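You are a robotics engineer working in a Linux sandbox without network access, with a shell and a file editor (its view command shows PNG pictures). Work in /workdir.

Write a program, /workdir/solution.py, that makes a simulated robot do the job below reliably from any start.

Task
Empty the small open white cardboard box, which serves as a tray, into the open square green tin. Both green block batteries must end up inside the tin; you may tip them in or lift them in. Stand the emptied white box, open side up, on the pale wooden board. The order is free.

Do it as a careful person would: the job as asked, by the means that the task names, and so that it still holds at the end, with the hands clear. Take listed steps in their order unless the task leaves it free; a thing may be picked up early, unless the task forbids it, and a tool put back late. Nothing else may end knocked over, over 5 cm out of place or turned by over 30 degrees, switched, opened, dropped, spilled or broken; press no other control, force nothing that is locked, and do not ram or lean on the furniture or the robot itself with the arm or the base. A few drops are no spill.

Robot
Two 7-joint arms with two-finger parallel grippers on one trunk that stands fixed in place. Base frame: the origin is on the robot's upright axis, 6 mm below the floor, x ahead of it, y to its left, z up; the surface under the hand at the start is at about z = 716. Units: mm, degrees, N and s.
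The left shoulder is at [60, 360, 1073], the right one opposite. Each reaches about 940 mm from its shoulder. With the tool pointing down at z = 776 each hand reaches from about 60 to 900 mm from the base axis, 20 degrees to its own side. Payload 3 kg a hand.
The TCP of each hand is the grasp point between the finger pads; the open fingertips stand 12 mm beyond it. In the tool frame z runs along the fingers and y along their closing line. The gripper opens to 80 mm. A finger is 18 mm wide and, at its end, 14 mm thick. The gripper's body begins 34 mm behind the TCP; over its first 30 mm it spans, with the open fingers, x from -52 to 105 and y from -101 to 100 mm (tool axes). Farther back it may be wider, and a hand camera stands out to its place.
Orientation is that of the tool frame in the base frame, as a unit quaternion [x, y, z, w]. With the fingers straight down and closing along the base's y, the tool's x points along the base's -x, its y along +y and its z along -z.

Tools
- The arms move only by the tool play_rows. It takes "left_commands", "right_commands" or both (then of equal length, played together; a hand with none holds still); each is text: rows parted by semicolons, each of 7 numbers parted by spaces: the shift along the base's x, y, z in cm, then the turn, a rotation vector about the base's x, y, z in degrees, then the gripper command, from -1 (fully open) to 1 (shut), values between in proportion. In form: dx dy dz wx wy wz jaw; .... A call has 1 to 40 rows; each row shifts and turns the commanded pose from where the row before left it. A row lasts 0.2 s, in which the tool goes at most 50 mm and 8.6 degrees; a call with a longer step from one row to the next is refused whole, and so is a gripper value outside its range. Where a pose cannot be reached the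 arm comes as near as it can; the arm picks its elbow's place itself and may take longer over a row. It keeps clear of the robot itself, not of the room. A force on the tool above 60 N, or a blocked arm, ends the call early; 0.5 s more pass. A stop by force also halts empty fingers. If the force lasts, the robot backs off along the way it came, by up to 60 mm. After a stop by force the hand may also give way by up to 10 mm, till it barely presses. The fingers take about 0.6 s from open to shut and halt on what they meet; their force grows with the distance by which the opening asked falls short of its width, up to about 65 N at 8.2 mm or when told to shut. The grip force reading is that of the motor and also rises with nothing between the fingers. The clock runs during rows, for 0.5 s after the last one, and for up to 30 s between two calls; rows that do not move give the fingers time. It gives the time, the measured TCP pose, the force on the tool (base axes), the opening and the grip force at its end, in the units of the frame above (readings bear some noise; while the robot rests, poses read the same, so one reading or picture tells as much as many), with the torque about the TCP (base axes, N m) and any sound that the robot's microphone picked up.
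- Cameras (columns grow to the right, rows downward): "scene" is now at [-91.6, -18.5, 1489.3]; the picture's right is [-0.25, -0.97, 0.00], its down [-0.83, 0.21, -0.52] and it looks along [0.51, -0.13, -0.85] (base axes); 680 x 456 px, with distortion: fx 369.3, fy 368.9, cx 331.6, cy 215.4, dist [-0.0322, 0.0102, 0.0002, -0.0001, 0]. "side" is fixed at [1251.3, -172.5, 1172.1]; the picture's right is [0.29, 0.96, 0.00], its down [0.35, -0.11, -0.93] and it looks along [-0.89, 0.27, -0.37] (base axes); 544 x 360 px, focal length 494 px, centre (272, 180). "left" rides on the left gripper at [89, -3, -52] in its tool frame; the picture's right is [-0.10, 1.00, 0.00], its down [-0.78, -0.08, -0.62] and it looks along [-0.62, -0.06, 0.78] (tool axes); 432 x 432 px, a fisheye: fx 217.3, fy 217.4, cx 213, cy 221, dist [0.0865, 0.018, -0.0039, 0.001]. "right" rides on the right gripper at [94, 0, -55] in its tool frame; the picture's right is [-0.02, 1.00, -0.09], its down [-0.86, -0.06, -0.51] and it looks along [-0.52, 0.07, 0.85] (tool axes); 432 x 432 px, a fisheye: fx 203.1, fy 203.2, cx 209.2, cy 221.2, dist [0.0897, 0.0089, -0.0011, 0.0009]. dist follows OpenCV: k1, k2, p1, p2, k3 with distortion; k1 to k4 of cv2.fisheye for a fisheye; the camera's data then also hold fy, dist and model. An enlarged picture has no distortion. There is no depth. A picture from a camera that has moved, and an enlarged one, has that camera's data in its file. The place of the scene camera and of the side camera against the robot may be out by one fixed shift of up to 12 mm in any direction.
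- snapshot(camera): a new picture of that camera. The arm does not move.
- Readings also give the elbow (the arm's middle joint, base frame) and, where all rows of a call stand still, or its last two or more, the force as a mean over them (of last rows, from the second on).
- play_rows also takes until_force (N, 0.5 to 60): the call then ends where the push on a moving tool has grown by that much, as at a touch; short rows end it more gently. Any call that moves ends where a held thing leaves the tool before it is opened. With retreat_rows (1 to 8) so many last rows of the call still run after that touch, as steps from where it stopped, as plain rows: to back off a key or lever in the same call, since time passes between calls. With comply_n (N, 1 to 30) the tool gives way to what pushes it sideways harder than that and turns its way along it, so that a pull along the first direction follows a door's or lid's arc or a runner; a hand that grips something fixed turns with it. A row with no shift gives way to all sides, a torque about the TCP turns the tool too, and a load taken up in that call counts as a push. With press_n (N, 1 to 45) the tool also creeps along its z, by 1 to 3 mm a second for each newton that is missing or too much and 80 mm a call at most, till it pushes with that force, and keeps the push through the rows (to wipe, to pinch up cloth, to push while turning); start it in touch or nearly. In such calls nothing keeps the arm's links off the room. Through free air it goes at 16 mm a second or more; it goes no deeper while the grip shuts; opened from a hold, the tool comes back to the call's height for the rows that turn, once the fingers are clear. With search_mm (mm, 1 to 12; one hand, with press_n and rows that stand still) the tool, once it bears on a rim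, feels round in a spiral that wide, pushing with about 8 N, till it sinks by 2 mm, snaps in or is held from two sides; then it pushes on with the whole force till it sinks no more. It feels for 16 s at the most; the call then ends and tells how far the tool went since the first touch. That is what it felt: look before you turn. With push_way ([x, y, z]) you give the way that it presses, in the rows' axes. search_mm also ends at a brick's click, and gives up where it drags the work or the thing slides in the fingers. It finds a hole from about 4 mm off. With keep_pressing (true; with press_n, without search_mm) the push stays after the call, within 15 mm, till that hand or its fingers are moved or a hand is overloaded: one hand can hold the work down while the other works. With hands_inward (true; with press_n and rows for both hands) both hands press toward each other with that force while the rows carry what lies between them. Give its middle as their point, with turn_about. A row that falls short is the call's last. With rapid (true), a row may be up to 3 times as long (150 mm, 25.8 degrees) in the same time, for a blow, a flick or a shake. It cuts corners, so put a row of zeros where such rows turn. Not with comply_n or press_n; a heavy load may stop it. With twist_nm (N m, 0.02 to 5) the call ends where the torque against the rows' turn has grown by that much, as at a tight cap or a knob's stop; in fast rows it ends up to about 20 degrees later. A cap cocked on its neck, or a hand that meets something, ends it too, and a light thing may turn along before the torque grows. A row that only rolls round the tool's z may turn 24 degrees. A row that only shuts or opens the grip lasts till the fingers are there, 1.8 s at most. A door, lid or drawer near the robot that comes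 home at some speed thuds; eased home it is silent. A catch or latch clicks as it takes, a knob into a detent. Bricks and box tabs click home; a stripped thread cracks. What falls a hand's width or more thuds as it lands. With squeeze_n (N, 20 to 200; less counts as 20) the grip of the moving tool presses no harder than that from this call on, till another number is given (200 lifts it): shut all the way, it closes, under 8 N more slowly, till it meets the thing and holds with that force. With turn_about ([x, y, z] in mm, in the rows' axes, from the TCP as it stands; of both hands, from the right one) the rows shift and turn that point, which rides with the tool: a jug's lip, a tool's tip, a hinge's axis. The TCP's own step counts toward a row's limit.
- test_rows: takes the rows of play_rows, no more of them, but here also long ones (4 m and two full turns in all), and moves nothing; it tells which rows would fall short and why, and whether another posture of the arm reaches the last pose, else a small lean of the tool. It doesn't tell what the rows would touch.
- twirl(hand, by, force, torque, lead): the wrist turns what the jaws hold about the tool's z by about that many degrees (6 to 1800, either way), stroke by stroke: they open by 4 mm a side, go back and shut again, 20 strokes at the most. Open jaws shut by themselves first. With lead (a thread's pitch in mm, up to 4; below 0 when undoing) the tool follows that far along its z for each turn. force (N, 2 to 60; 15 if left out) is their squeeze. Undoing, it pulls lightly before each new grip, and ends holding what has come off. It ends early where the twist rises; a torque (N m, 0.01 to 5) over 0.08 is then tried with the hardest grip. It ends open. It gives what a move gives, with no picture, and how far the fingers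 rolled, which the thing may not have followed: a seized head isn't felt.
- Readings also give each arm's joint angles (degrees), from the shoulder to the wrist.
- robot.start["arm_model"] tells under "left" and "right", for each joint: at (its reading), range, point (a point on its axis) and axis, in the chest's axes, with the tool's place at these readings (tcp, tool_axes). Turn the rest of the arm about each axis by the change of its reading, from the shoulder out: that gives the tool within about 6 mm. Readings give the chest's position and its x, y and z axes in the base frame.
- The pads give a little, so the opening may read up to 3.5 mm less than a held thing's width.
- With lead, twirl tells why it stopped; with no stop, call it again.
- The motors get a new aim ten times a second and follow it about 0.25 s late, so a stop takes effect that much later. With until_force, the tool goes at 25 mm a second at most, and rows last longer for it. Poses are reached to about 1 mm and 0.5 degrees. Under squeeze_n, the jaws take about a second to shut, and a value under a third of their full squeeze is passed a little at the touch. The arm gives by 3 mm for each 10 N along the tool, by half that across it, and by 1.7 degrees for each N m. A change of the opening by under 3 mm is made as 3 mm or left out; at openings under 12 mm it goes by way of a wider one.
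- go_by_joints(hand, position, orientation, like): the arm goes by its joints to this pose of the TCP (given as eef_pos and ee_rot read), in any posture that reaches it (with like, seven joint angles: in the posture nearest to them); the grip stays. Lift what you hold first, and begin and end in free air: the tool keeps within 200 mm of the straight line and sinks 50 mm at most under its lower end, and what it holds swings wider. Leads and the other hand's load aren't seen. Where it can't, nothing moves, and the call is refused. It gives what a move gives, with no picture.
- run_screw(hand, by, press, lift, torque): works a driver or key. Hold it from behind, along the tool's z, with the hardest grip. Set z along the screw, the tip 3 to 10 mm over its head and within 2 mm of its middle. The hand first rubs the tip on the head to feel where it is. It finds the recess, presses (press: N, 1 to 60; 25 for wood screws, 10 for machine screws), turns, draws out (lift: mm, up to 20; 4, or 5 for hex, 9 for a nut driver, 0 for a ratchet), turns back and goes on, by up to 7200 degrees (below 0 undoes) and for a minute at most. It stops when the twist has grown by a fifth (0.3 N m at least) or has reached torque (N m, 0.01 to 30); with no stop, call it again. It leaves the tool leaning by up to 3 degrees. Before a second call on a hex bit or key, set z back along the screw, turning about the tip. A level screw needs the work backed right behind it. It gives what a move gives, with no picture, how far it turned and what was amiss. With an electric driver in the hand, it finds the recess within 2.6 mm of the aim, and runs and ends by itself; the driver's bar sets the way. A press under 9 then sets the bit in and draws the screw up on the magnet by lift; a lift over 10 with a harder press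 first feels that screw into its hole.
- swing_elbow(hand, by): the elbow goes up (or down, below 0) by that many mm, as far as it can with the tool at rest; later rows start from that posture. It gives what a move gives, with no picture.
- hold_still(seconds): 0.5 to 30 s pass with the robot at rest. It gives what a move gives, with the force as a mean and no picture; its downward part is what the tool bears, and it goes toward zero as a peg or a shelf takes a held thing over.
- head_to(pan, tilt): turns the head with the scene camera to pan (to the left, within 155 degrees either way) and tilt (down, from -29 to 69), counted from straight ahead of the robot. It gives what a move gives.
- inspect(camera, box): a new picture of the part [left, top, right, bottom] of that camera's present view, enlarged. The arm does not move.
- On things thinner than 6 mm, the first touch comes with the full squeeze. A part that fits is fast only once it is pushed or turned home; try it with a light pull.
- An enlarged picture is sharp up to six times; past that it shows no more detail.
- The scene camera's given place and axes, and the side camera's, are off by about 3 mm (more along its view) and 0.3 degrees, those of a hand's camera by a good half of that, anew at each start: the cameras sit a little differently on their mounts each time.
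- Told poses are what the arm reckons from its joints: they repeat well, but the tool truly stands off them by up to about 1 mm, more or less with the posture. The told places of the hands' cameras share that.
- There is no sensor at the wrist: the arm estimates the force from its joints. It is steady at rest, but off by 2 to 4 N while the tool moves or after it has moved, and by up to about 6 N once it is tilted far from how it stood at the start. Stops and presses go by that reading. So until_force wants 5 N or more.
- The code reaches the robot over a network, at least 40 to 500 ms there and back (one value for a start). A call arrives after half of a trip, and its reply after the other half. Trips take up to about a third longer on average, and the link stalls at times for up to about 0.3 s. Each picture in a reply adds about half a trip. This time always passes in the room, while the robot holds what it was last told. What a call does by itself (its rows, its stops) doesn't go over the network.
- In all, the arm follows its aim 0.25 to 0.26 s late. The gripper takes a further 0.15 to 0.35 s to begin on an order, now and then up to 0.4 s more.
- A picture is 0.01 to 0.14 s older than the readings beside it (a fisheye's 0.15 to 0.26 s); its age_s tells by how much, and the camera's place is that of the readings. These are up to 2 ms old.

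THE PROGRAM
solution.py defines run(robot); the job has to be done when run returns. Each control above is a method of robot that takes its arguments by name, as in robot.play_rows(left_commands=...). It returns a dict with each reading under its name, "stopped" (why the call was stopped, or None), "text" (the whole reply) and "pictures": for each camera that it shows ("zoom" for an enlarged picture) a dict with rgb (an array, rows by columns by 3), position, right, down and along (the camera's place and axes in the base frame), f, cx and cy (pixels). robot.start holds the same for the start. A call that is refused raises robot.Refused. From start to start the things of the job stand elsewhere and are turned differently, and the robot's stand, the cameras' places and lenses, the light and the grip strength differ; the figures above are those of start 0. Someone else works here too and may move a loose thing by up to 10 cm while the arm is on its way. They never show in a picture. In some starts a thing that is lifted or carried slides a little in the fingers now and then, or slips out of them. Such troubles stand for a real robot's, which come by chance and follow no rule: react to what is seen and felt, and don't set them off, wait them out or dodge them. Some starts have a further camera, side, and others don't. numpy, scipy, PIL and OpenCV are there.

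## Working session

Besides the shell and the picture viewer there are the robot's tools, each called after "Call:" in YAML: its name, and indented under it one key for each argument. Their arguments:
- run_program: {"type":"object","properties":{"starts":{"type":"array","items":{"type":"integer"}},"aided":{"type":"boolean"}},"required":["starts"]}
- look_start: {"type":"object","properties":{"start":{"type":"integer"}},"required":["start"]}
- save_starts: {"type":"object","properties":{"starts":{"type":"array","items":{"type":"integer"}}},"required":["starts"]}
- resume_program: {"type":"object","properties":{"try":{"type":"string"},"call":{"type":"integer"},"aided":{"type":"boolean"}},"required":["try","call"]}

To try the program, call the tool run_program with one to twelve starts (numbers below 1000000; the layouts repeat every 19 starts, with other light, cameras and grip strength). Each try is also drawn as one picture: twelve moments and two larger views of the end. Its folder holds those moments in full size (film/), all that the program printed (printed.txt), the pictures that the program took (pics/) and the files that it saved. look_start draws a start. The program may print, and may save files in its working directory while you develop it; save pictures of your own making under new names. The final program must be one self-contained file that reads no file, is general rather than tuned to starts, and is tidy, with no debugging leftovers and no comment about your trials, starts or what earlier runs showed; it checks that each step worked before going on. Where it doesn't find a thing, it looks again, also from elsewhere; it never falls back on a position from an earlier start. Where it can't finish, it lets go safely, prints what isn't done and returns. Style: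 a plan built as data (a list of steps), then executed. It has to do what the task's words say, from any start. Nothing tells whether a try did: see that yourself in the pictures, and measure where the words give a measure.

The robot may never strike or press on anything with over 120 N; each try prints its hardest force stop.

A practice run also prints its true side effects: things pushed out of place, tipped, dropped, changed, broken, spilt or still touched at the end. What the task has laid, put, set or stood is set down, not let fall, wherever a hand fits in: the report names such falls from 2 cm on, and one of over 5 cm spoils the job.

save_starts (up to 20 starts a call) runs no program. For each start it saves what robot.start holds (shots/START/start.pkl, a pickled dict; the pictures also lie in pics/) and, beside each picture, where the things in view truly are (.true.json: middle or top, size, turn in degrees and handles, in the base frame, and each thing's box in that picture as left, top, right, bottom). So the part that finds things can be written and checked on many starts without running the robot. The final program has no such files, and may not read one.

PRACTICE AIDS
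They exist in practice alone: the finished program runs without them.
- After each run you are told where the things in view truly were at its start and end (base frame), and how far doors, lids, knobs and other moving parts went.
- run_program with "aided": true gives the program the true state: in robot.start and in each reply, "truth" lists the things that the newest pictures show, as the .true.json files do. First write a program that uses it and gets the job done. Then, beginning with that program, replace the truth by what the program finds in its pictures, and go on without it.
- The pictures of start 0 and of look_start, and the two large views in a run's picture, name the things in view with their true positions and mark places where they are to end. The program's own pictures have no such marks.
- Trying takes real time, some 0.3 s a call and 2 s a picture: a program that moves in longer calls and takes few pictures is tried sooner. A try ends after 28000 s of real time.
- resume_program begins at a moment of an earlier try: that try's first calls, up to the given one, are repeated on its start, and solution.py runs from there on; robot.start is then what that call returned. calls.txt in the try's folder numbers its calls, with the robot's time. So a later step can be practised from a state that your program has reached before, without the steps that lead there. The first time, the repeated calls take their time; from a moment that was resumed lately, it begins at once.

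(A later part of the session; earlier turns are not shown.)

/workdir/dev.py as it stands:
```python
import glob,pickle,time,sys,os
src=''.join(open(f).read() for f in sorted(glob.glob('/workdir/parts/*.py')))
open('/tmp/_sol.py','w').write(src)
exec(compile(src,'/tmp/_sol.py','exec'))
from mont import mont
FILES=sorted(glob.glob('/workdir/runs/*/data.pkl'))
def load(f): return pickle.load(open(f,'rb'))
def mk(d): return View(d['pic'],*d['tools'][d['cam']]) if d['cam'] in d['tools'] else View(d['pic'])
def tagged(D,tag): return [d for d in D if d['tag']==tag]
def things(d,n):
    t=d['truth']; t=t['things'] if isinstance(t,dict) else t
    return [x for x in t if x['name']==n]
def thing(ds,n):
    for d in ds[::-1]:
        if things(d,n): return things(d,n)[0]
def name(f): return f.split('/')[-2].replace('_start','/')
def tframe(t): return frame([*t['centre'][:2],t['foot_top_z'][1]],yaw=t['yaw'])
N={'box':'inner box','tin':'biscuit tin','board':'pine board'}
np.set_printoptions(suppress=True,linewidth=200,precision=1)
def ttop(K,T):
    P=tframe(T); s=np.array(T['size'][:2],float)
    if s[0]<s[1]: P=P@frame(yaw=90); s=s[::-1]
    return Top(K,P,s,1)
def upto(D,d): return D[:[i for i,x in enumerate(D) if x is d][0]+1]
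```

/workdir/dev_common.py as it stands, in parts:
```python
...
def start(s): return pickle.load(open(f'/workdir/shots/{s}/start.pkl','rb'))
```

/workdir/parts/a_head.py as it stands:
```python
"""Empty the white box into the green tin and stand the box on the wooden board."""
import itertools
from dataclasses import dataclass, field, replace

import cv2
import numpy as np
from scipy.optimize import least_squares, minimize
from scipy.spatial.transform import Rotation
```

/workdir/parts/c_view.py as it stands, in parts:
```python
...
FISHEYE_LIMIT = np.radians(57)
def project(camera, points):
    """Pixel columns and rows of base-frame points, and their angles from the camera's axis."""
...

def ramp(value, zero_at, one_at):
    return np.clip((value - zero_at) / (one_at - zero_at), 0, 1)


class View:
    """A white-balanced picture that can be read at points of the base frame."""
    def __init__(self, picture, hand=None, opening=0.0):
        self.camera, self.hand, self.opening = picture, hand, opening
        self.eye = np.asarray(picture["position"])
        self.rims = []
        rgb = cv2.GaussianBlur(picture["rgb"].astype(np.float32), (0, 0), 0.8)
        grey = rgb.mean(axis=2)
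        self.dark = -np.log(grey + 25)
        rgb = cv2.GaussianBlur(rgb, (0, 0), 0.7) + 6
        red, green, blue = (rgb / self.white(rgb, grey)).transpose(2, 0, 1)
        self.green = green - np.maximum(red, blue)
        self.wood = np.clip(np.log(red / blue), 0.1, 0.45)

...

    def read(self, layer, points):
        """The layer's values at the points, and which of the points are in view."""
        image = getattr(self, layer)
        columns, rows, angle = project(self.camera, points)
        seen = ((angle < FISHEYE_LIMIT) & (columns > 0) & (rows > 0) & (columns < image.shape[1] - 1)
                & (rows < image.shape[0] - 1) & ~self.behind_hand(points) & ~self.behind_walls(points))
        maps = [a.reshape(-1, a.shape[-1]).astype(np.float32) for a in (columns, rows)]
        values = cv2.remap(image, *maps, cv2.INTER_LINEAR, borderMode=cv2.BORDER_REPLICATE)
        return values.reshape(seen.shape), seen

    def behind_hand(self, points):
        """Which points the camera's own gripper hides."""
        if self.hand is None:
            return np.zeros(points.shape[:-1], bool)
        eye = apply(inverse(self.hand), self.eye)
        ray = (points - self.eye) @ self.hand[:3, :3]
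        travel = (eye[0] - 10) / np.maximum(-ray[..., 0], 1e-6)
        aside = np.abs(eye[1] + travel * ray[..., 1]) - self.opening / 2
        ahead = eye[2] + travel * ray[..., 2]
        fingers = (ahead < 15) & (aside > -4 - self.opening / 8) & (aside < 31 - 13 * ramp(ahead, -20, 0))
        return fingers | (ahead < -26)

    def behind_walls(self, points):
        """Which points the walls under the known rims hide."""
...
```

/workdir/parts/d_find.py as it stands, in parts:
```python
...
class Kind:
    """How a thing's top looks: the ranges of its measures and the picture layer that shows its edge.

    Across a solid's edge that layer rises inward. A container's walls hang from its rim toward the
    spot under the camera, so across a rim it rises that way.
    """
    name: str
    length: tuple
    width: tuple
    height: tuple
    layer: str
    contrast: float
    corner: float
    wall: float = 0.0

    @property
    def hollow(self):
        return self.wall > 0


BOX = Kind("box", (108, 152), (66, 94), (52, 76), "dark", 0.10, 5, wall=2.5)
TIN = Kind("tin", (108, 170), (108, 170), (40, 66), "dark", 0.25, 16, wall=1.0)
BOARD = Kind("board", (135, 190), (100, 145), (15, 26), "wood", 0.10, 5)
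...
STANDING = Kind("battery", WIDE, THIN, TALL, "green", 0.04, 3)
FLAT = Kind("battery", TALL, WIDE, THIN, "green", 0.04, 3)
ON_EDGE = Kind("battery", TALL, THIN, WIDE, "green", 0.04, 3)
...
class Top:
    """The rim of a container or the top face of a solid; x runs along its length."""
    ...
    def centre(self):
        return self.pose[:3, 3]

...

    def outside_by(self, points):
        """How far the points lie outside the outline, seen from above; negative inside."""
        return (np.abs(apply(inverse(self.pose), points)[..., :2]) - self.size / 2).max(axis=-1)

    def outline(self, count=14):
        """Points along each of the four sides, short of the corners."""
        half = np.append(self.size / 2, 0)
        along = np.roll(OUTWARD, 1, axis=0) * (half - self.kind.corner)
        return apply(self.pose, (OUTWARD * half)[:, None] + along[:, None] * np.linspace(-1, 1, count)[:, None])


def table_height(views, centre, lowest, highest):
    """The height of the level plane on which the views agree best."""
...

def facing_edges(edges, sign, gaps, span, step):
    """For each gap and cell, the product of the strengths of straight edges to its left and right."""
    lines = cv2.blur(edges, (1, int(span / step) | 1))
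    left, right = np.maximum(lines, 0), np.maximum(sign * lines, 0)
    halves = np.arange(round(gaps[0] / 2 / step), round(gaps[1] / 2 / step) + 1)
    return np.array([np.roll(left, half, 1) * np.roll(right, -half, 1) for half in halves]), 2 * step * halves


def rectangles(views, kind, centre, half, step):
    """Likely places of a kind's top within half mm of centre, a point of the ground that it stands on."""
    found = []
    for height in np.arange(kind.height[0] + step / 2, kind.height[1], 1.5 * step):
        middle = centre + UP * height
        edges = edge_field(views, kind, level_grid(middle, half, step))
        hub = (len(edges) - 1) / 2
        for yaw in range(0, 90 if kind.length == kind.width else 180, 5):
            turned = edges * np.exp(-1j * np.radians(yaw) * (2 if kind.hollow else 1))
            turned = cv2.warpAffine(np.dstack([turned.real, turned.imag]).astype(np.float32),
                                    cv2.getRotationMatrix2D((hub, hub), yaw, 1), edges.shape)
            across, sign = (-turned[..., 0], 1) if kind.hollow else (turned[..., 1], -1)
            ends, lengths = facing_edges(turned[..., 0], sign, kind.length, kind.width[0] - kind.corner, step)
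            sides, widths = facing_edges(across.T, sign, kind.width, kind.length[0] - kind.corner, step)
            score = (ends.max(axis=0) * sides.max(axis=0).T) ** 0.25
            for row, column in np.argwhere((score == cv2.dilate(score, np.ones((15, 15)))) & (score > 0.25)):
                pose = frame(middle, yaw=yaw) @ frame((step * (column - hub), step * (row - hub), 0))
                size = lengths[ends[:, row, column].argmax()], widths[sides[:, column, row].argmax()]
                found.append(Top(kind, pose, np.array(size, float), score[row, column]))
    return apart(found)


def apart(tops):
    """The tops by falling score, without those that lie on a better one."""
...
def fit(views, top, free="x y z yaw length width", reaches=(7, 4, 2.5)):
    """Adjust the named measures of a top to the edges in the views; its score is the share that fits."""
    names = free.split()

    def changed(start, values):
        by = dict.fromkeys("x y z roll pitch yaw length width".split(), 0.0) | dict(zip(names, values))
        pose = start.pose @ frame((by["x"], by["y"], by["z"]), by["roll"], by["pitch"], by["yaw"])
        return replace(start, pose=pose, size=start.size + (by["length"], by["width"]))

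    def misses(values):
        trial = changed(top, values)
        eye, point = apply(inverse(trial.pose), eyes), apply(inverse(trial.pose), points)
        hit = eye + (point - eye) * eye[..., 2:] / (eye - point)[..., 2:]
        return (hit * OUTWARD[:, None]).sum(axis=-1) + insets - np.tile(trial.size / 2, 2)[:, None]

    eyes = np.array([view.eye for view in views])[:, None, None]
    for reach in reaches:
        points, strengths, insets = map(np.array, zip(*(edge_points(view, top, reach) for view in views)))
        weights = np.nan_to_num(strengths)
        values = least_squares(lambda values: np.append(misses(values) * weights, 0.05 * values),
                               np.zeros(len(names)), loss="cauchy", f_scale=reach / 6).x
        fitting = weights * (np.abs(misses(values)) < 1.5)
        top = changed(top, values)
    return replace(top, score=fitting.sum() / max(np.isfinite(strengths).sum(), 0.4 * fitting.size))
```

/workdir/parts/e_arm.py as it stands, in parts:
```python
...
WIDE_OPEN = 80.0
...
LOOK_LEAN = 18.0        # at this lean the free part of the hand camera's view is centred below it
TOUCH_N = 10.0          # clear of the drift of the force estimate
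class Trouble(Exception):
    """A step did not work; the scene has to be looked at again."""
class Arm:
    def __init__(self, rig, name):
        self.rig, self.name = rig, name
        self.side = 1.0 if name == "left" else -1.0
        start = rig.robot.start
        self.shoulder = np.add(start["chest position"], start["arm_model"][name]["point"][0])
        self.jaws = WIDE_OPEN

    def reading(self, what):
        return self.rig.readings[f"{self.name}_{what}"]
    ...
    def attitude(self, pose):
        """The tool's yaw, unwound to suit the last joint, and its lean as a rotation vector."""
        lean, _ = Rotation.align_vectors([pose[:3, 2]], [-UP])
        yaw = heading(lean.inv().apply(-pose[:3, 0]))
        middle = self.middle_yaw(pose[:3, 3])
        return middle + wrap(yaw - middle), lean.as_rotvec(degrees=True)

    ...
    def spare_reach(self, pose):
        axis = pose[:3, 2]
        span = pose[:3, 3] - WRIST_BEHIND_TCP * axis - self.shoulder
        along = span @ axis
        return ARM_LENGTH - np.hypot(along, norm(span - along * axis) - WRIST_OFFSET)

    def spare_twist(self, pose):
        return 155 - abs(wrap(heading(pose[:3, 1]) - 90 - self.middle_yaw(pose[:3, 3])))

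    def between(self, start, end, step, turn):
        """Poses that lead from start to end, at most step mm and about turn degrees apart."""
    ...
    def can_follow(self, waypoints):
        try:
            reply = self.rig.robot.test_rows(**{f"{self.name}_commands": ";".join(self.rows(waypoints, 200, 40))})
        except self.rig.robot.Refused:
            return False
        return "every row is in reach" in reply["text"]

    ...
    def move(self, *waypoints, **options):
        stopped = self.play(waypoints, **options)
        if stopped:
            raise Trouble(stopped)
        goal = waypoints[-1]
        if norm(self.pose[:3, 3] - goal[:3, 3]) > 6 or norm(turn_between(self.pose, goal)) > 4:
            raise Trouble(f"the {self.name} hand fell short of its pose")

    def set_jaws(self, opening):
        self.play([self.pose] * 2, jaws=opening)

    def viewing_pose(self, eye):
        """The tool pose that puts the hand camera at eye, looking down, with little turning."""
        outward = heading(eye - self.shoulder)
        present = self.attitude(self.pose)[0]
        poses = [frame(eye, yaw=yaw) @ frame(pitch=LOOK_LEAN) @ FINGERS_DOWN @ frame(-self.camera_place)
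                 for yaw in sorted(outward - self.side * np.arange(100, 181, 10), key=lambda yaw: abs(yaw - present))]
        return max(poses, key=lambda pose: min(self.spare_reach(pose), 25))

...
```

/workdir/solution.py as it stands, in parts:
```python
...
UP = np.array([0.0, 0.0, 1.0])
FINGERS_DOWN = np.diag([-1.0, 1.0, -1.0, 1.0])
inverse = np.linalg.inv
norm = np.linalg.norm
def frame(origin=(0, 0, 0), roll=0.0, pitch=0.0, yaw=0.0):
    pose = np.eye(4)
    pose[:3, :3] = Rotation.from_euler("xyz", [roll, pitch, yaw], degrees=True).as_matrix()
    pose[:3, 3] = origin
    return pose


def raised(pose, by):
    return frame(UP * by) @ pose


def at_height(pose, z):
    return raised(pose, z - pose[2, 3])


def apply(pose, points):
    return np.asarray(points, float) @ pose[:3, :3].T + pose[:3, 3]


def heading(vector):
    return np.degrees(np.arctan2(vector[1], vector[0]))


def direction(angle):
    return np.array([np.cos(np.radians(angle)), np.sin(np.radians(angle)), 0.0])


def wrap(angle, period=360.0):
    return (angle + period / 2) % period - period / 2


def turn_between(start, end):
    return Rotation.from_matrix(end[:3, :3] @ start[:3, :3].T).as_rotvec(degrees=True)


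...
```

View /tmp/m.png

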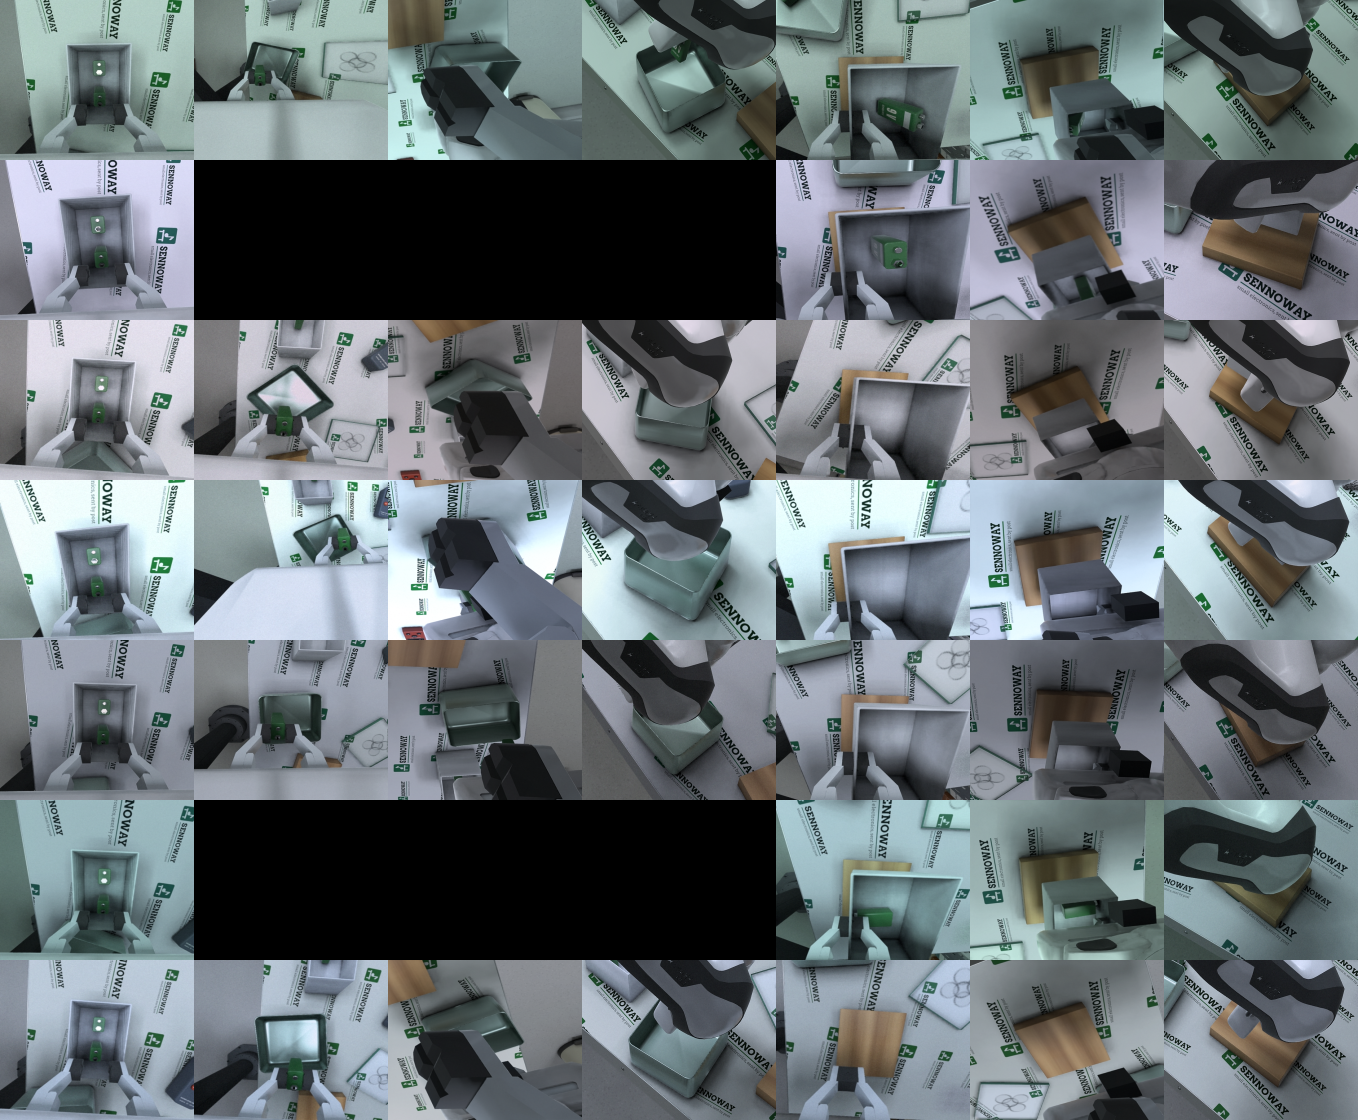

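```bash
cd /workdir && python3 - <<'EOF'
s=open('parts/d_find.py').read()
s=s.replace('''def facing_edges(edges, sign, gaps, span, step):''','''def facing_edges(edges, sign, gaps, span, step, slack):''')
s=s.replace("left, right = np.maximum(lines, 0), np.maximum(sign * lines, 0)","left, right = np.maximum(lines, 0) + slack, np.maximum(sign * lines, 0) + slack")
s=s.replace('''def rectangles(views, kind, centre, half, step):
    """Likely places of a kind's top within half mm of centre, a point of the ground that it stands on."""''','''def rectangles(views, kind, centre, half, step, slack=0.0):
    """Likely places of a kind's top within half mm of centre, a point of the ground that it stands on.

    With slack, a side may be missing.
    """''')
s=s.replace("kind.width[0] - kind.corner, step)","kind.width[0] - kind.corner, step, slack)").replace("kind.length[0] - kind.corner, step)","kind.length[0] - kind.corner, step, slack)")
s=s.replace("sides.max(axis=0).T) ** 0.25","sides.max(axis=0).T) ** 0.25 - slack")
s=s.replace("(score > 0.25)","(score > 0.2)")
s=s.replace("(52, 76), \"dark\"","(52, 98), \"dark\"")
s=s.replace('''    def outside_by(self''','''    @property
    def tilt(self):
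        return np.degrees(np.arccos(min(self.pose[2, 2], 1.0)))

    def outside_by(self''')
s+='''
def follow(views, top):
    """Where a measured thing is now: where it was, unless a place nearby fits clearly better."""
    same = replace(top.kind, length=(top.size[0],) * 2, width=(top.size[1],) * 2, height=(-1, 1))
    best = fit(views, top, "x y yaw")
    for other in rectangles(views, same, top.centre, 200, 2, slack=0.3)[:1]:
        other = fit(views, replace(top, pose=frame(other.centre, yaw=top.yaw + wrap(other.yaw - top.yaw, 180))), "x y yaw")
        if other.score > max(best.score + 0.2, 0.5) and norm(other.centre - top.centre) < 120:
            best = other
    return best


def batteries_in(views, centre, half, step):
    """Likely tops of batteries, however they lie, on the ground around centre."""
    return apart([top for kind in (STANDING, FLAT, ON_EDGE) for top in rectangles(views, kind, centre, half, step)])

'''
open('parts/d_find.py','w').write(s)

s=open('parts/e_arm.py').read()
old=s[s.index('    def viewing_pose(self, eye):'):]
new='''    def viewing_poses(self, eyes):
        """Tool poses, all turned alike, that put the hand camera at the eyes, looking down."""
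        outward = heading(np.mean(eyes, axis=0) - self.shoulder)
        present = self.attitude(self.pose)[0]
        below_camera = frame(pitch=LOOK_LEAN) @ FINGERS_DOWN @ frame(-self.mounted_camera["position"])
        yaws = sorted(outward - self.side * np.arange(100, 181, 10), key=lambda yaw: abs(yaw - present))
        choices = [[frame(eye, yaw=yaw) @ below_camera for eye in eyes] for yaw in yaws]
        return max(choices, key=lambda poses: min(25, *map(self.spare_reach, poses)))

    def snapshot(self):
        return View(self.rig.call("snapshot", camera=self.name)["pictures"][self.name], self.pose, self.opening)

    def zoom(self, centre, radius):
        """An enlarged view of a level disc."""
        camera = carried(self.mounted_camera, self.pose)
        pixels = np.array(project(camera, np.array([centre + radius * direction(a) for a in range(0, 360, 30)]))[:2])
        limits = np.array(camera["rgb"].shape[1::-1])
        low = np.clip(pixels.min(axis=1), 0, limits - 40)
        high = np.clip(pixels.max(axis=1), low + 40, limits)
        reply = self.rig.call("inspect", camera=self.name, box=[int(value) for value in (*low, *high)])
        return View(reply["pictures"]["zoom"], self.pose, self.opening)


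class Rig:
    """The robot and its latest readings."""

    def __init__(self, robot):
        self.robot, self.readings = robot, dict(robot.start)
        self.left, self.right = Arm(self, "left"), Arm(self, "right")

    def call(self, control, **arguments):
        try:
            reply = getattr(self.robot, control)(**arguments)
        except self.robot.Refused as refusal:
            raise Trouble(f"{control} was refused: {refusal}") from None
        self.readings.update(reply)
        return reply

'''
s=s.replace(old,new)
s=s.replace('''        self.jaws = WIDE_OPEN

''','''        self.mounted_camera = carried(start["pictures"][name], inverse(self.pose))
        self.jaws = WIDE_OPEN

''',1)
open('parts/e_arm.py','w').write(s)

s=open('parts/c_view.py').read()
s=s.replace('''def ramp(''','''def carried(camera, motion):
    """A camera's data after a rigid motion."""
    axes = {axis: motion[:3, :3] @ camera[axis] for axis in ("right", "down", "along")}
    return {**camera, **axes, "position": apply(motion, camera["position"])}


def ramp(''')
open('parts/c_view.py','w').write(s)
EOF
cat > parts/f_scene.py <<'EOF'

# ---------------------------------------------------------------- what is where

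WORK_AREA = np.array([630.0, 0.0, 0.0])     # the middle of what the hands reach ahead of the robot


class Scene:
    """What has been seen of the things, and the looking that keeps it up to date."""

    def __init__(self, arm):
        self.arm = arm
        self.survey_z = np.mean([arm.rig.left.pose[2, 3], arm.rig.right.pose[2, 3]]) + 70
        self.table = None
        self.tops = {}
        self.box_height = None
        self.batteries = {BOX: [], TIN: [], None: []}
        self.surveys, self.looks = 0, 0

    box = property(lambda self: self.tops[BOX])
    tin = property(lambda self: self.tops[TIN])
    board = property(lambda self: self.tops[BOARD])

    def on_table(self, point):
        return np.array([point[0], point[1], self.table])

    def floor(self, container):
        return 3 + (container.z - self.box_height if container.kind is BOX else self.table)

    def views_from(self, eyes, take):
        views = []
        for pose in self.arm.viewing_poses(eyes):
            stopped = self.arm.play([at_height(self.arm.pose, max(self.arm.pose[2, 3], pose[2, 3] - 40)), pose],
                                    jaws=WIDE_OPEN)
            if stopped:
                raise Trouble(stopped)
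            views.append(take())
        return views

    def survey(self):
        """Wide views of the table, from other places each time."""
        turn, radius = 40 * self.surveys, 170 if self.surveys % 2 == 0 else 210
        self.surveys += 1
        eyes = [WORK_AREA + UP * self.survey_z + radius * direction(turn + angle) * (0.9, 1.1, 0)
                for angle in (135, 45, -45, -135)]
        views = [view for eye in eyes for view in self.views_from([eye], self.arm.snapshot)]
        if self.table is None:
            self.table = table_height(views, WORK_AREA, self.survey_z - 560, self.survey_z - 240)
        return views

    def close_ups(self, centre, radius):
        """Three enlarged views from around above centre, from other places each time."""
        self.looks += 1
        middle = self.on_table(centre) + UP * max(260, centre[2] - self.table + 190)
        eyes = [middle + 62 * direction(50 * self.looks + angle) for angle in (0, 120, 240)]
        return self.views_from(eyes, lambda: self.arm.zoom(centre, radius))

    def candidates(self, views, kind, centre, half, step):
        """Likely places of a thing, best first. Parts of the tin can pass for the box, so they rank lower."""
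        def rank(top):
            return top.score - 0.25 * (kind is BOX and TIN in self.tops and self.tin.outside_by(top.centre) < 15)
        return sorted(rectangles(views, kind, self.on_table(centre), half, step), key=rank, reverse=True)

    def find(self, *kinds):
        """Survey the table and measure the things of these kinds."""
        views = self.survey()
        for kind in kinds:
            if not any(self.measure(guess) for guess in self.candidates(views, kind, WORK_AREA, 450, 3)[:2]):
                raise Trouble(f"the {kind.name} was not found")

    def look_at(self, kind):
        """Measure a thing again, and search for it if it has left its place."""
        if not self.measure(self.tops[kind]):
            self.find(kind)

    def measure(self, guess):
        """Measure a thing and note the batteries in it, if it is near the guess."""
        kind, radius = guess.kind, norm(guess.size) / 2 + 45
        views = self.close_ups(guess.centre, radius)
        for rough in self.candidates(views, kind, guess.centre, radius + 20, 2)[:1]:
            top = fit(views, rough)
            tilted = fit(views, top, "x y z roll pitch yaw length width", (9, 7, 4, 2.5))
            if kind is BOX and tilted.tilt > 4 and tilted.score > top.score:
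                top = tilted
            LOG("measure", kind.name, rough.score, top, tilted.tilt)
            if top.score > 0.55 and self.plausible(top):
                self.tops[kind] = top
                if kind is BOX:
                    self.box_height = self.box_height or top.z - self.table
                if kind.hollow:
                    self.batteries[kind] = self.batteries_on(views, top.centre + UP * (self.floor(top) - top.z), radius - 35, kind)
                self.views = views
                return True
        return False

    def plausible(self, top):
        kind = top.kind
        measures = zip((*top.size, top.z - self.table), (kind.length, kind.width, kind.height))
        return all(low - 6 < value < high + 6 for value, (low, high) in measures)

    def holder(self, point):
        """The kind of container that a point lies in, or None."""
        return next((kind for kind in (BOX, TIN) if kind in self.tops and self.tops[kind].outside_by(point) < 0), None)

    def batteries_on(self, views, ground, half, holder):
        for view in views:
            view.rims = [top for top in self.tops.values() if top.kind.hollow]
        rough = [top for top in batteries_in(views, ground, half, 1.5) if self.holder(top.centre) is holder]
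        LOG("batteries", *[(top, round(fit(views, top, reaches=(3, 2)).score, 2)) for top in rough[:4]])
        tops = [fit(views, top, reaches=(3, 2)) for top in rough[:2] if top.score > 0.6]
        return [top for top in tops if top.score > 0.6]

    def find_stray(self):
        """Search the table around the box and the tin for a fallen battery."""
        views = self.survey()
        way = np.linspace(self.box.centre, self.tin.centre, 9)
        rough = [top for top in batteries_in(views, self.on_table(way[4]), 380, 2.5)
                 if self.holder(top.centre) is None and norm((way - top.centre)[:, :2], axis=1).min() < 220]
        LOG("strays", *rough[:4])
        for guess in rough[:3]:
            self.batteries[None] = self.batteries_on(self.close_ups(guess.centre, 80), self.on_table(guess.centre), 60, None)
            if self.batteries[None]:
                return self.batteries[None][0]
        raise Trouble("a battery is missing")

    def headroom(self, points, margin, without=()):
        """How far the points can sink before one comes within margin mm, sideways, of a known thing's top."""
        ground = np.full(len(points), self.table)
        for top in itertools.chain(self.tops.values(), *self.batteries.values()):
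            if not any(top is other for other in without):
                outside = top.outside_by(points)
                height = top.z - (points[:, :2] - top.centre[:2]) @ top.pose[:2, 2] / top.pose[2, 2]
                if top.kind.hollow:
                    height = np.where(outside < -top.kind.wall - margin, self.floor(top), height)
                ground = np.where(outside < margin, np.maximum(ground, height), ground)
        return (points[:, 2] - ground).min()

EOF
cat > parts/g_plan.py <<'EOF'

# ---------------------------------------------------------------- grips and routes

FINGERTIP = 12.0        # beyond the TCP
SNUG = 6.0              # play between the jaws while they slide down along a thing
CARRY_CLEARANCE = 24.0  # leaves room for a load that slides in the fingers
LOW_THINGS = 25.0       # the height allowed for whatever else lies on the table


def block(low, high, step=4.0):
    """Points on the faces of a cuboid."""
    axes = [np.linspace(a, b, int(np.ceil((b - a) / step)) + 1) for a, b in zip(low, high)]
    points = np.stack(np.meshgrid(*axes), axis=-1).reshape(-1, 3)
    return points[((points == low) | (points == high)).any(axis=1)]


def solid(top, height):
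    """Points on a thing, in the frame of its top."""
    return block((*-top.size / 2, -height), (*top.size / 2, 0))


HAND_BODY = np.vstack([block((-21, -101, -80), (21, 101, -34), 5), block((-52, -17, -83), (-21, 17, -44), 5),
                       block((21, -24, -83), (112, 24, -47), 5), block((-50, -50, -260), (50, 50, -105), 12)])


def hand_outline(opening):
    """Points on the gripper in the tool frame."""
    aside = np.linspace(0, 26.5, 20)
    ahead = np.where(aside <= 14, FINGERTIP, np.interp(aside, (14, 26.5), (-7, -23)))
    fingers = [np.column_stack([np.full(20, x), side * (opening / 2 + aside), ahead])
               for x in np.linspace(-9, 9, 7) for side in (-1, 1)]
    return np.vstack([HAND_BODY, *fingers])


@dataclass
class Grip:
    thing: Top
    height: float       # of the thing
    pose: np.ndarray    # of the tool when the jaws close
    width: float        # of what lies between the jaws
    play: float         # between the jaws while their tips pass the thing's top
    merit: float

    @property
    def offset(self):
        """The tool's pose in the frame of the thing's top."""
        return inverse(self.thing.pose) @ self.pose

    @property
    def load(self):
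        """Points on the held thing in the tool frame."""
        return apply(inverse(self.offset), solid(self.thing, self.height))


def ease(arm, pose):
    """Zero for a pose well within the arm's range, less for one near or past its limits."""
    return 0.5 * min(arm.spare_reach(pose) - 12, 0) + 0.3 * min(arm.spare_twist(pose) - 20, 0)


def best_first(options):
    return sorted(options, key=lambda option: -option.merit)


def battery_grips(scene, battery):
    """Grips on a battery that keep the hand off everything else, best first."""
    holder = scene.holder(battery.centre)
    height = battery.z - (scene.floor(scene.tops[holder]) if holder else scene.table)
    grips = []
    for turn, lean in itertools.product((0, 90, 180, 270), range(-30, 31, 5)):
        width = battery.size[0 if turn % 180 else 1]
        at_top = battery.pose @ frame(yaw=turn) @ frame(pitch=lean) @ FINGERS_DOWN

        def room(play, margin):
            return scene.headroom(apply(at_top, hand_outline(width + play)), margin, without=[battery])

        depth = min(room(SNUG, 1) - 2, 7)
        play = next((play for play in (14, 11, 8) if room(play, 2) > -6), None)
        if play and depth > -5:
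            pose = raised(at_top, -depth)
            merit = depth + play - 0.1 * abs(lean - 15) - 0.1 * width + ease(scene.arm, pose)
            grips.append(Grip(battery, height, pose, width, play, merit))
    return best_first(grips)


def wall_grip(scene, turn, along, flip, lean):
    """A pinch on one wall of the box, at a share of its length from its middle; None if there is no room."""
    box = scene.box
    length, width = box.size[::-1] if turn % 180 else box.size
    on_rim = box.pose @ frame(yaw=turn) @ frame((along * length, (box.kind.wall - width) / 2, 0), yaw=flip)
    at_top = on_rim @ frame(pitch=lean) @ FINGERS_DOWN
    for play in (18, 11):
        depth = min(scene.headroom(apply(at_top, hand_outline(box.kind.wall + play)), 2, without=[box]) - 3,
                    scene.headroom(apply(at_top, HAND_BODY), 4) - 5, 12)
        if depth > (8 if play > 11 else -3):
            pose = raised(at_top, -depth)
            merit = (depth + 0.2 * play - 0.1 * abs(lean - LOOK_LEAN) - 0.2 * norm(on_rim[:3, 3] - box.centre)
                     - 10 * abs(along) + ease(scene.arm, pose))
            return Grip(box, scene.box_height, pose, box.kind.wall, play, merit)
    return None


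def box_grips(scene):
    choices = itertools.product((0, 90, 180, 270), (0, -0.25, 0.25), (0, 180), range(-30, 31, 10))
    return best_first(filter(None, (wall_grip(scene, *choice) for choice in choices)))


def place_in_tin(scene, grip):
    """The tool pose that sets a held battery lowest into the tin, with the most room around it."""
    tin = scene.tin
    points = np.vstack([hand_outline(grip.width + grip.play), grip.load])
    points = points[points[:, 2] > -90]
    best, best_merit = None, -np.inf
    for x, y, turn in itertools.product((-0.17, 0, 0.17), (-0.17, 0, 0.17), range(-90, 91, 15)):
        spot = scene.on_table(apply(tin.pose, (*tin.size * (x, y), 0))) + UP * (3 + grip.height)
        pose = frame(spot, yaw=grip.thing.yaw + turn) @ grip.offset
        lifts = [-scene.headroom(apply(pose, points), margin, without=[grip.thing]) for margin in (4, 8, 12)]
        merit = -lifts[0] - 0.3 * sum(lifts) - 0.02 * abs(turn) + 3 * bool(x or y) + ease(scene.arm, pose)
        if merit > best_merit:
            best, best_merit = raised(pose, lifts[0]), merit
    return best


def place_on_board(scene, grip):
    """The tool pose that stands the held box in the middle of the board, lengthwise."""
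    poses = [raised(scene.board.pose, grip.height) @ frame(yaw=turn) @ grip.offset for turn in (0, 180)]
    return max(poses, key=lambda pose: ease(scene.arm, pose) - 0.02 * norm(turn_between(grip.pose, pose)))


def route(scene, grip, start, goal):
    """Waypoints from above start to above goal, as low as is safe; None if the arm can't go there.

    The box goes round the far side of the tin where that lets it stay lower.
    """
    arm, load = scene.arm, grip.load
    moving = [grip.thing, *(scene.batteries[BOX] if grip.thing.kind is BOX else [])]
    straight = list(arm.between(start, goal, norm(goal[:3, 3] - start[:3, 3]) / 9.5 + 0.1, 360))
    aside = direction(heading(goal[:3, 3] - start[:3, 3]) + 90)
    aside *= np.sign(aside @ goal[:3, 3])
    routes = []
    for detour in range(0, 201 if grip.thing.kind is BOX else 1, 25):
        corners = [start, *(frame(detour * aside) @ pose for pose in straight[::7] if detour), goal]
        poses = [start, *(pose for a, b in zip(corners, corners[1:]) for pose in arm.between(a, b, 15, 15))]
        height = CARRY_CLEARANCE + max(pose[2, 3] - scene.headroom(apply(pose, load), 6, moving) for pose in poses)
        height = max(height, scene.table + LOW_THINGS + CARRY_CLEARANCE + grip.height + grip.offset[2, 3])
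        routes.append((height + 0.05 * detour, [at_height(pose, height) for pose in corners]))
    routes.sort(key=lambda option: option[0])
    return next((waypoints for _, waypoints in routes
                 if min(map(arm.spare_reach, waypoints)) > -25 and arm.can_follow([start, *waypoints, goal])), None)

EOF
cat > parts/h_job.py <<'EOF'

# ---------------------------------------------------------------- the job

class Job:
    def __init__(self, robot):
        rig = Rig(robot)
        self.arm, self.watcher = rig.left, rig.right
        self.home = self.arm.pose
        self.scene = Scene(self.arm)
        self.grip = None

    def make_room(self):
        """Draw the right arm back to where its camera overlooks the work."""
        place = self.watcher.shoulder + (190, -90, 0)
        place[2] = self.scene.survey_z + 60
        self.watcher.move(frame(place, yaw=45) @ frame(pitch=-20) @ FINGERS_DOWN)

    def find_things(self):
        self.scene.find(BOARD, TIN, BOX)

    def where_now(self, top):
        """Check on a thing without moving the hands."""
        views = [self.arm.zoom(top.centre, norm(top.size) / 2 + 70)]
        if self.grip and self.grip.thing.kind is BOX:
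            views.append(self.watcher.zoom(top.centre, norm(top.size) / 2 + 70))
        for view in views if self.grip else []:
            view.hide(apply(self.arm.pose, self.grip.load))
        now = follow(views, top)
        LOG("now", now, now.centre - top.centre)
        return now

    def pick_up(self, grip):
        arm, name = self.arm, grip.thing.kind.name
        entry = at_height(grip.pose, grip.pose[2, 3] - grip.offset[2, 3] + 6)
        hover = raised(entry, 45 + max(0, self.scene.table + 45 - grip.thing.z))
        arm.move(at_height(hover, max(arm.pose[2, 3], hover[2, 3])), hover, jaws=grip.width + grip.play)
        landmark = self.scene.box if self.scene.holder(grip.thing.centre) is BOX else grip.thing
        if norm(self.where_now(landmark).centre - landmark.centre) > 5:
            raise Trouble(f"the {landmark.kind.name} has moved")
        if arm.play([entry], step=4, until_force=TOUCH_N):
            raise Trouble(f"the fingers met something above the {name}")
        if grip.thing.kind is not BOX:
            arm.set_jaws(grip.width + SNUG)
        if arm.play([grip.pose], step=2, until_force=TOUCH_N):
            LOG("touch", arm.pose[2, 3] - grip.pose[2, 3])
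            arm.play([raised(arm.pose, 1.5)])
        arm.set_jaws(0)
        self.grip = replace(grip, pose=arm.pose)
        LOG("gripped", arm.opening, grip.width, grip.play, grip.offset[:3, 3], arm.attitude(grip.pose), arm.spare_reach(grip.pose))
        if not max(grip.width - 6, 0.7) < arm.opening < grip.width + 5:
            self.release()
            raise Trouble(f"the jaws missed the {name}")

    def holding(self):
        return self.grip is not None and self.arm.opening > 0.3 * self.grip.width

    def carry(self, waypoints):
        self.arm.move(*waypoints, step=25)
        if not self.holding():
            raise Trouble(f"the {self.grip.thing.kind.name} slipped out")

    def set_down(self, pose):
        """Lower the load till it touches, and let go if that is about where it should."""
        stopped = self.arm.play([raised(pose, -12)], step=3, until_force=TOUCH_N)
        LOG("set", self.arm.pose[2, 3] - pose[2, 3], stopped)
        if self.holding() and self.arm.pose[2, 3] > pose[2, 3] + CARRY_CLEARANCE + 4:
            raise Trouble(f"the {self.grip.thing.kind.name} met something on its way down")
        self.release()

    def release(self):
        grip, self.grip = self.grip, None
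        self.arm.set_jaws(max(grip.width, self.arm.opening) + 11)
        self.rise()

    def rise(self):
        if self.scene.table is not None and self.arm.pose[2, 3] < self.scene.table + 135:
            self.arm.play([at_height(self.arm.pose, self.scene.table + 140)], step=20)

    def let_go(self):
        """Put back what the hand still holds, and lift the hand clear."""
        if self.holding():
            back = route(self.scene, self.grip, self.arm.pose, self.grip.pose)
            if back:
                self.arm.play(back, step=25)
            self.arm.play([at_height(self.arm.pose, self.scene.table + FINGERTIP)], step=3, until_force=TOUCH_N)
            self.release()
        self.grip = None
        self.rise()

    def transfer(self, grips, target, place):
        """Move a thing onto or into the target by the best grip that the arm can carry through."""
        scene = self.scene
        for grip in grips[:6]:
            goal = place(scene, grip)
            waypoints = route(scene, grip, grip.pose, goal)
            if waypoints:
                break
        else:
            return False
        self.pick_up(grip)
        for _ in range(3):
            self.carry(waypoints)
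            now = self.where_now(scene.tops[target])
            if norm(now.centre - scene.tops[target].centre) < 8:
                self.set_down(goal)
                return True
            scene.shift(now)
            goal = place(scene, self.grip)
            waypoints = route(scene, self.grip, self.arm.pose, goal)
            if not waypoints:
                break
        raise Trouble(f"the {target.name} has moved")

    def fill_tin(self, count):
        scene = self.scene
        if len(scene.batteries[TIN]) >= count:
            return
        if scene.latest is not BOX:
            scene.look_at(BOX)
        batteries = scene.batteries[BOX] or [scene.find_stray()]
        scene.latest = None
        grips = best_first(grip for battery in batteries for grip in battery_grips(scene, battery))
        if not self.transfer(grips, TIN, place_in_tin):
            raise Trouble("no battery can be taken")

    def tin_holds(self, count):
        self.scene.look_at(TIN)
        return len(self.scene.batteries[TIN]) >= count

    def move_box(self):
        if self.scene.latest is not BOX:
            self.scene.look_at(BOX)
        self.scene.latest = None
        if not self.transfer(box_grips(self.scene), BOARD, place_on_board):
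            raise Trouble("the box can't be taken")

    def box_is_on_board(self):
        scene = self.scene
        scene.look_at(BOX)
        LOG("onboard", scene.board.outside_by(scene.box.outline()).max(), scene.box.z - scene.box_height - scene.board.z)
        return (scene.box.tilt < 4 and scene.board.outside_by(scene.box.outline()).max() < 5
                and abs(scene.box.z - scene.box_height - scene.board.z) < 9)

    def withdraw(self):
        self.arm.move(self.home)


@dataclass
class Step:
    goal: str
    act: Callable
    check: Callable = None      # without one, the step worked if it raised no trouble
    tries: int = 3


PLAN = [
    Step("make room for the left arm", Job.make_room),
    Step("find the box, the tin and the board", Job.find_things),
    Step("put the first battery into the tin", partial(Job.fill_tin, count=1), partial(Job.tin_holds, count=1), 8),
    Step("put the second battery into the tin", partial(Job.fill_tin, count=2), partial(Job.tin_holds, count=2), 8),
    Step("stand the empty box on the board", Job.move_box, Job.box_is_on_board, 8),
    Step("take the hand away", Job.withdraw),
]


def attempt(job, action):
    """What the action returns, or False after trouble, with the hand empty and clear."""
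    try:
        return action(job) is not False
    except Trouble as trouble:
        print(f"trouble: {trouble}")
        job.let_go()
        return False


def achieve(job, step):
    for _ in range(step.tries):
        worked = attempt(job, step.act)
        if attempt(job, step.check) if step.check else worked:
            return True
    return False


def run(robot):
    job = Job(robot)
    for index, step in enumerate(PLAN):
        if not achieve(job, step):
            print("not done: " + "; ".join(left.goal for left in PLAN[index:]))
            return
        print(f"done: {step.goal}")
EOF
python3 - <<'EOF'
import re
s=open('/workdir/parts/f_scene.py').read()
s=s.replace("                self.views = views\n","                self.latest = kind\n").replace("        self.surveys, self.looks = 0, 0\n","        self.latest = None\n        self.surveys, self.looks = 0, 0\n")
s=s.replace('''    def plausible(self''','''    def shift(self, top):
        """Note that a thing has moved, with what is in it."""
        motion = top.pose @ inverse(self.tops[top.kind].pose)
        self.tops[top.kind] = top
        for battery in self.batteries.get(top.kind, []):
            battery.pose = motion @ battery.pose

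    def plausible(self''')
open('/workdir/parts/f_scene.py','w').write(s)
s=open('/workdir/parts/h_job.py').read()
s=s.replace('''        return (scene.box.tilt < 4 and''','''        return bool(scene.box.tilt < 4 and''')
open('/workdir/parts/h_job.py','w').write(s)
s=open('/workdir/parts/a_head.py').read()
s=s.replace("from dataclasses import dataclass, field, replace","from dataclasses import dataclass, replace\nfrom functools import partial\nfrom typing import Callable").replace("least_squares, minimize","least_squares")
open('/workdir/parts/a_head.py','w').write(s)
s=open('/workdir/parts/c_view.py').read()
old=s[s.index('    def read(self'):s.index('    def behind_hand')]
new='''    def hide(self, points):
        """Leave out the part of the picture that a convex thing with these points covers."""
        pixels = np.column_stack(project(self.camera, points)[:2]).astype(np.int32)
        hull = cv2.convexHull(pixels)
        cv2.fillConvexPoly(self.clear, hull, 0)
        cv2.polylines(self.clear, [hull], True, 0, 9)

    def read(self, layer, points):
        """The layer's values at the points, and which of the points are in view."""
        columns, rows, angle = project(self.camera, points)
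        maps = [a.reshape(-1, a.shape[-1]).astype(np.float32) for a in (columns, rows)]
        values = cv2.remap(getattr(self, layer), *maps, cv2.INTER_LINEAR, borderMode=cv2.BORDER_REPLICATE)
        seen = (cv2.remap(self.clear, *maps, cv2.INTER_NEAREST).reshape(angle.shape) > 0) & (angle < FISHEYE_LIMIT)
        return values.reshape(angle.shape), seen & ~self.behind_hand(points) & ~self.behind_walls(points)

'''
s=s.replace(old,new).replace("        self.rims = []\n","        self.rims = []\n        self.clear = np.ones(picture[\"rgb\"].shape[:2], np.uint8)\n")
open('/workdir/parts/c_view.py','w').write(s)
EOF
mkdir -p devparts
cat > devparts/log.py <<'EOF'


# ---- development only
import pickle, time
np.set_printoptions(suppress=True, linewidth=200, precision=1)
_log = open("log.txt", "w")
_kept = []
_names = {STANDING: "S", FLAT: "F", ON_EDGE: "E"}
Top.__repr__ = lambda t: "<%s %s y%.0f t%.0f %s %.2f>" % (_names.get(t.kind, t.kind.name), np.round(t.centre).astype(int), t.yaw, t.tilt, np.round(t.size).astype(int), t.score)
def LOG(*a):
    print("%.0f" % time.process_time(), *[("%.2f" % x if isinstance(x, (float, np.floating)) else x) for x in a], file=_log, flush=True)
_view_init = View.__init__
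def _keep(self, picture, hand=None, opening=0.0):
    _view_init(self, picture, hand, opening); _kept.append((picture, hand, opening)); print("[%d]" % (len(_kept) - 1), end="", file=_log)
View.__init__ = _keep
_run = run
def PRELUDE(robot): pass
def run(robot):
    try:
        PRELUDE(robot)
        _run(robot)
    finally:
        pickle.dump(_kept, open("views.pkl", "wb")); _log.flush()
EOF
cat > build.sh <<'EOF'
#!/bin/bash
# build.sh final | build.sh [extra dev parts]
cd /workdir
if [ "$1" = final ]; then cat parts/*.py | grep -v '^ *LOG(' > solution.py
else cat parts/*.py devparts/log.py "$@" > solution.py; fi
python3 -c "import ast;ast.parse(open('solution.py').read())" && wc -l solution.py
EOF
chmod +x build.sh; ./build.sh
cat >> dev.py <<'EOF'
_names={STANDING:"S",FLAT:"F",ON_EDGE:"E"}
Top.__repr__=lambda t:"<%s %s y%.0f t%.0f %s %.2f>"%(_names.get(t.kind,t.kind.name),np.round(t.centre).astype(int),t.yaw,t.tilt,np.round(t.size).astype(int),t.score)
LOG=print
def views(run,ids):
    K=load(glob.glob(f'/workdir/runs/{run}/views.pkl')[0]); return [View(*K[i]) for i in ids]
EOF
df -h /workdir | tail -1
```

```text
1007 solution.py
/dev/vda        252G  2.2G   80G   3% /
```

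Call:
run_program:
  starts: [0,9]

```text
start 0: the program ran to its end; ended at 225 s after 108 calls; force stops 0; side effects: none; picture: runs/011_start0/film.png
truly, at the start (base frame, mm): block battery middle [773.0, 184.0, 742.0], turned -128.0 degrees; biscuit tin middle [595.0, 43.0, 739.0], turned -121.0 degrees; block battery middle [741.0, 143.0, 742.0], turned -128.0 degrees; inner box middle [757.0, 164.0, 745.0], turned -128.0 degrees; pine board top top [521.0, -182.0, 734.0], turned -38.0 degrees; pine board middle [521.0, -182.0, 725.0], turned -38.0 degrees; glass plate middle [719.0, -169.0, 719.0], turned -159.0 degrees; granite tile middle [760.0, -400.0, 724.0], turned -93.0 degrees; biscuit tin lid middle [886.0, -254.0, 722.0], turned -132.0 degrees; sound meter middle [870.0, -18.0, 728.0], turned -64.0 degrees
truly, at the end (base frame, mm): block battery middle [610.0, 60.0, 742.0], turned -128.0 degrees; biscuit tin middle [596.0, 42.0, 739.0], turned -120.0 degrees; block battery middle [586.0, 23.0, 742.0], turned -129.0 degrees; inner box middle [523.0, -186.0, 764.0], turned -128.0 degrees; pine board top top [521.0, -182.0, 734.0], turned -38.0 degrees
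truly, parts that move: sound meter power button slides from 0 (shut) to 1 (open) mm: -0 at the start, -0 to -0 on the way, -0 at the end; sound meter hold button slides from 0 (shut) to 1 (open) mm: -0 at the start, -0 to -0 on the way, -0 at the end; black speaker card slot slides from 0 (shut) to 0 (open) mm: 0 at the start, 0 to 0 on the way, 0 at the end; black speaker power switch slides from 0 (shut) to 4 (open) mm: 3.7 at the start, 3.7 to 3.7 on the way, 3.7 at the end
done: make room for the left arm
done: find the box, the tin and the board
done: put the first battery into the tin
done: put the second battery into the tin
done: stand the empty box on the board
done: take the hand away

start 9: the program ran to its end; ended at 216 s after 108 calls; force stops 0; side effects: none; picture: runs/011_start9/film.png
truly, at the start (base frame, mm): block battery middle [852.0, 80.0, 839.0], turned -140.0 degrees; biscuit tin middle [542.0, -62.0, 835.0], turned -144.0 degrees; block battery middle [806.0, 42.0, 839.0], turned -140.0 degrees; inner box middle [829.0, 61.0, 843.0], turned -140.0 degrees; pine board top top [467.0, -285.0, 830.0], turned -68.0 degrees; glass plate middle [699.0, -287.0, 813.0], turned -161.0 degrees; pine board middle [467.0, -285.0, 820.0], turned -68.0 degrees; biscuit tin lid middle [874.0, -438.0, 816.0], turned -122.0 degrees; sound meter middle [989.0, -207.0, 823.0], turned -95.0 degrees
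truly, at the end (base frame, mm): block battery middle [558.0, -51.0, 839.0], turned -140.0 degrees; biscuit tin middle [543.0, -63.0, 835.0], turned -145.0 degrees; block battery middle [524.0, -74.0, 839.0], turned -139.0 degrees; inner box middle [466.0, -284.0, 864.0], turned -158.0 degrees; pine board top top [467.0, -286.0, 830.0], turned -68.0 degrees
truly, parts that move: sound meter power button slides from 0 (shut) to 1 (open) mm: -0 at the start, -0 to -0 on the way, -0 at the end; sound meter hold button slides from 0 (shut) to 1 (open) mm: -0 at the start, -0 to -0 on the way, -0 at the end; black speaker power switch slides from 0 (shut) to 4 (open) mm: 4.3 at the start, 4.3 to 4.3 on the way, 4.3 at the end; black speaker card slot slides from 0 (shut) to 0 (open) mm: 0 at the start, 0 to 0 on the way, 0 at the end; music player minus button slides from 0 (shut) to 1 (open) mm: -0 at the start, -0 to -0 on the way, -0 at the end; music player plus button slides from 0 (shut) to 1 (open) mm: -0 at the start, -0 to -0 on the way, -0 at the end; music player play button slides from 0 (shut) to 1 (open) mm: -0 at the start, -0 to -0 on the way, -0 at the end
done: make room for the left arm
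done: find the box, the tin and the board
done: put the first battery into the tin
done: put the second battery into the tin
done: stand the empty box on the board
done: take the hand away
```

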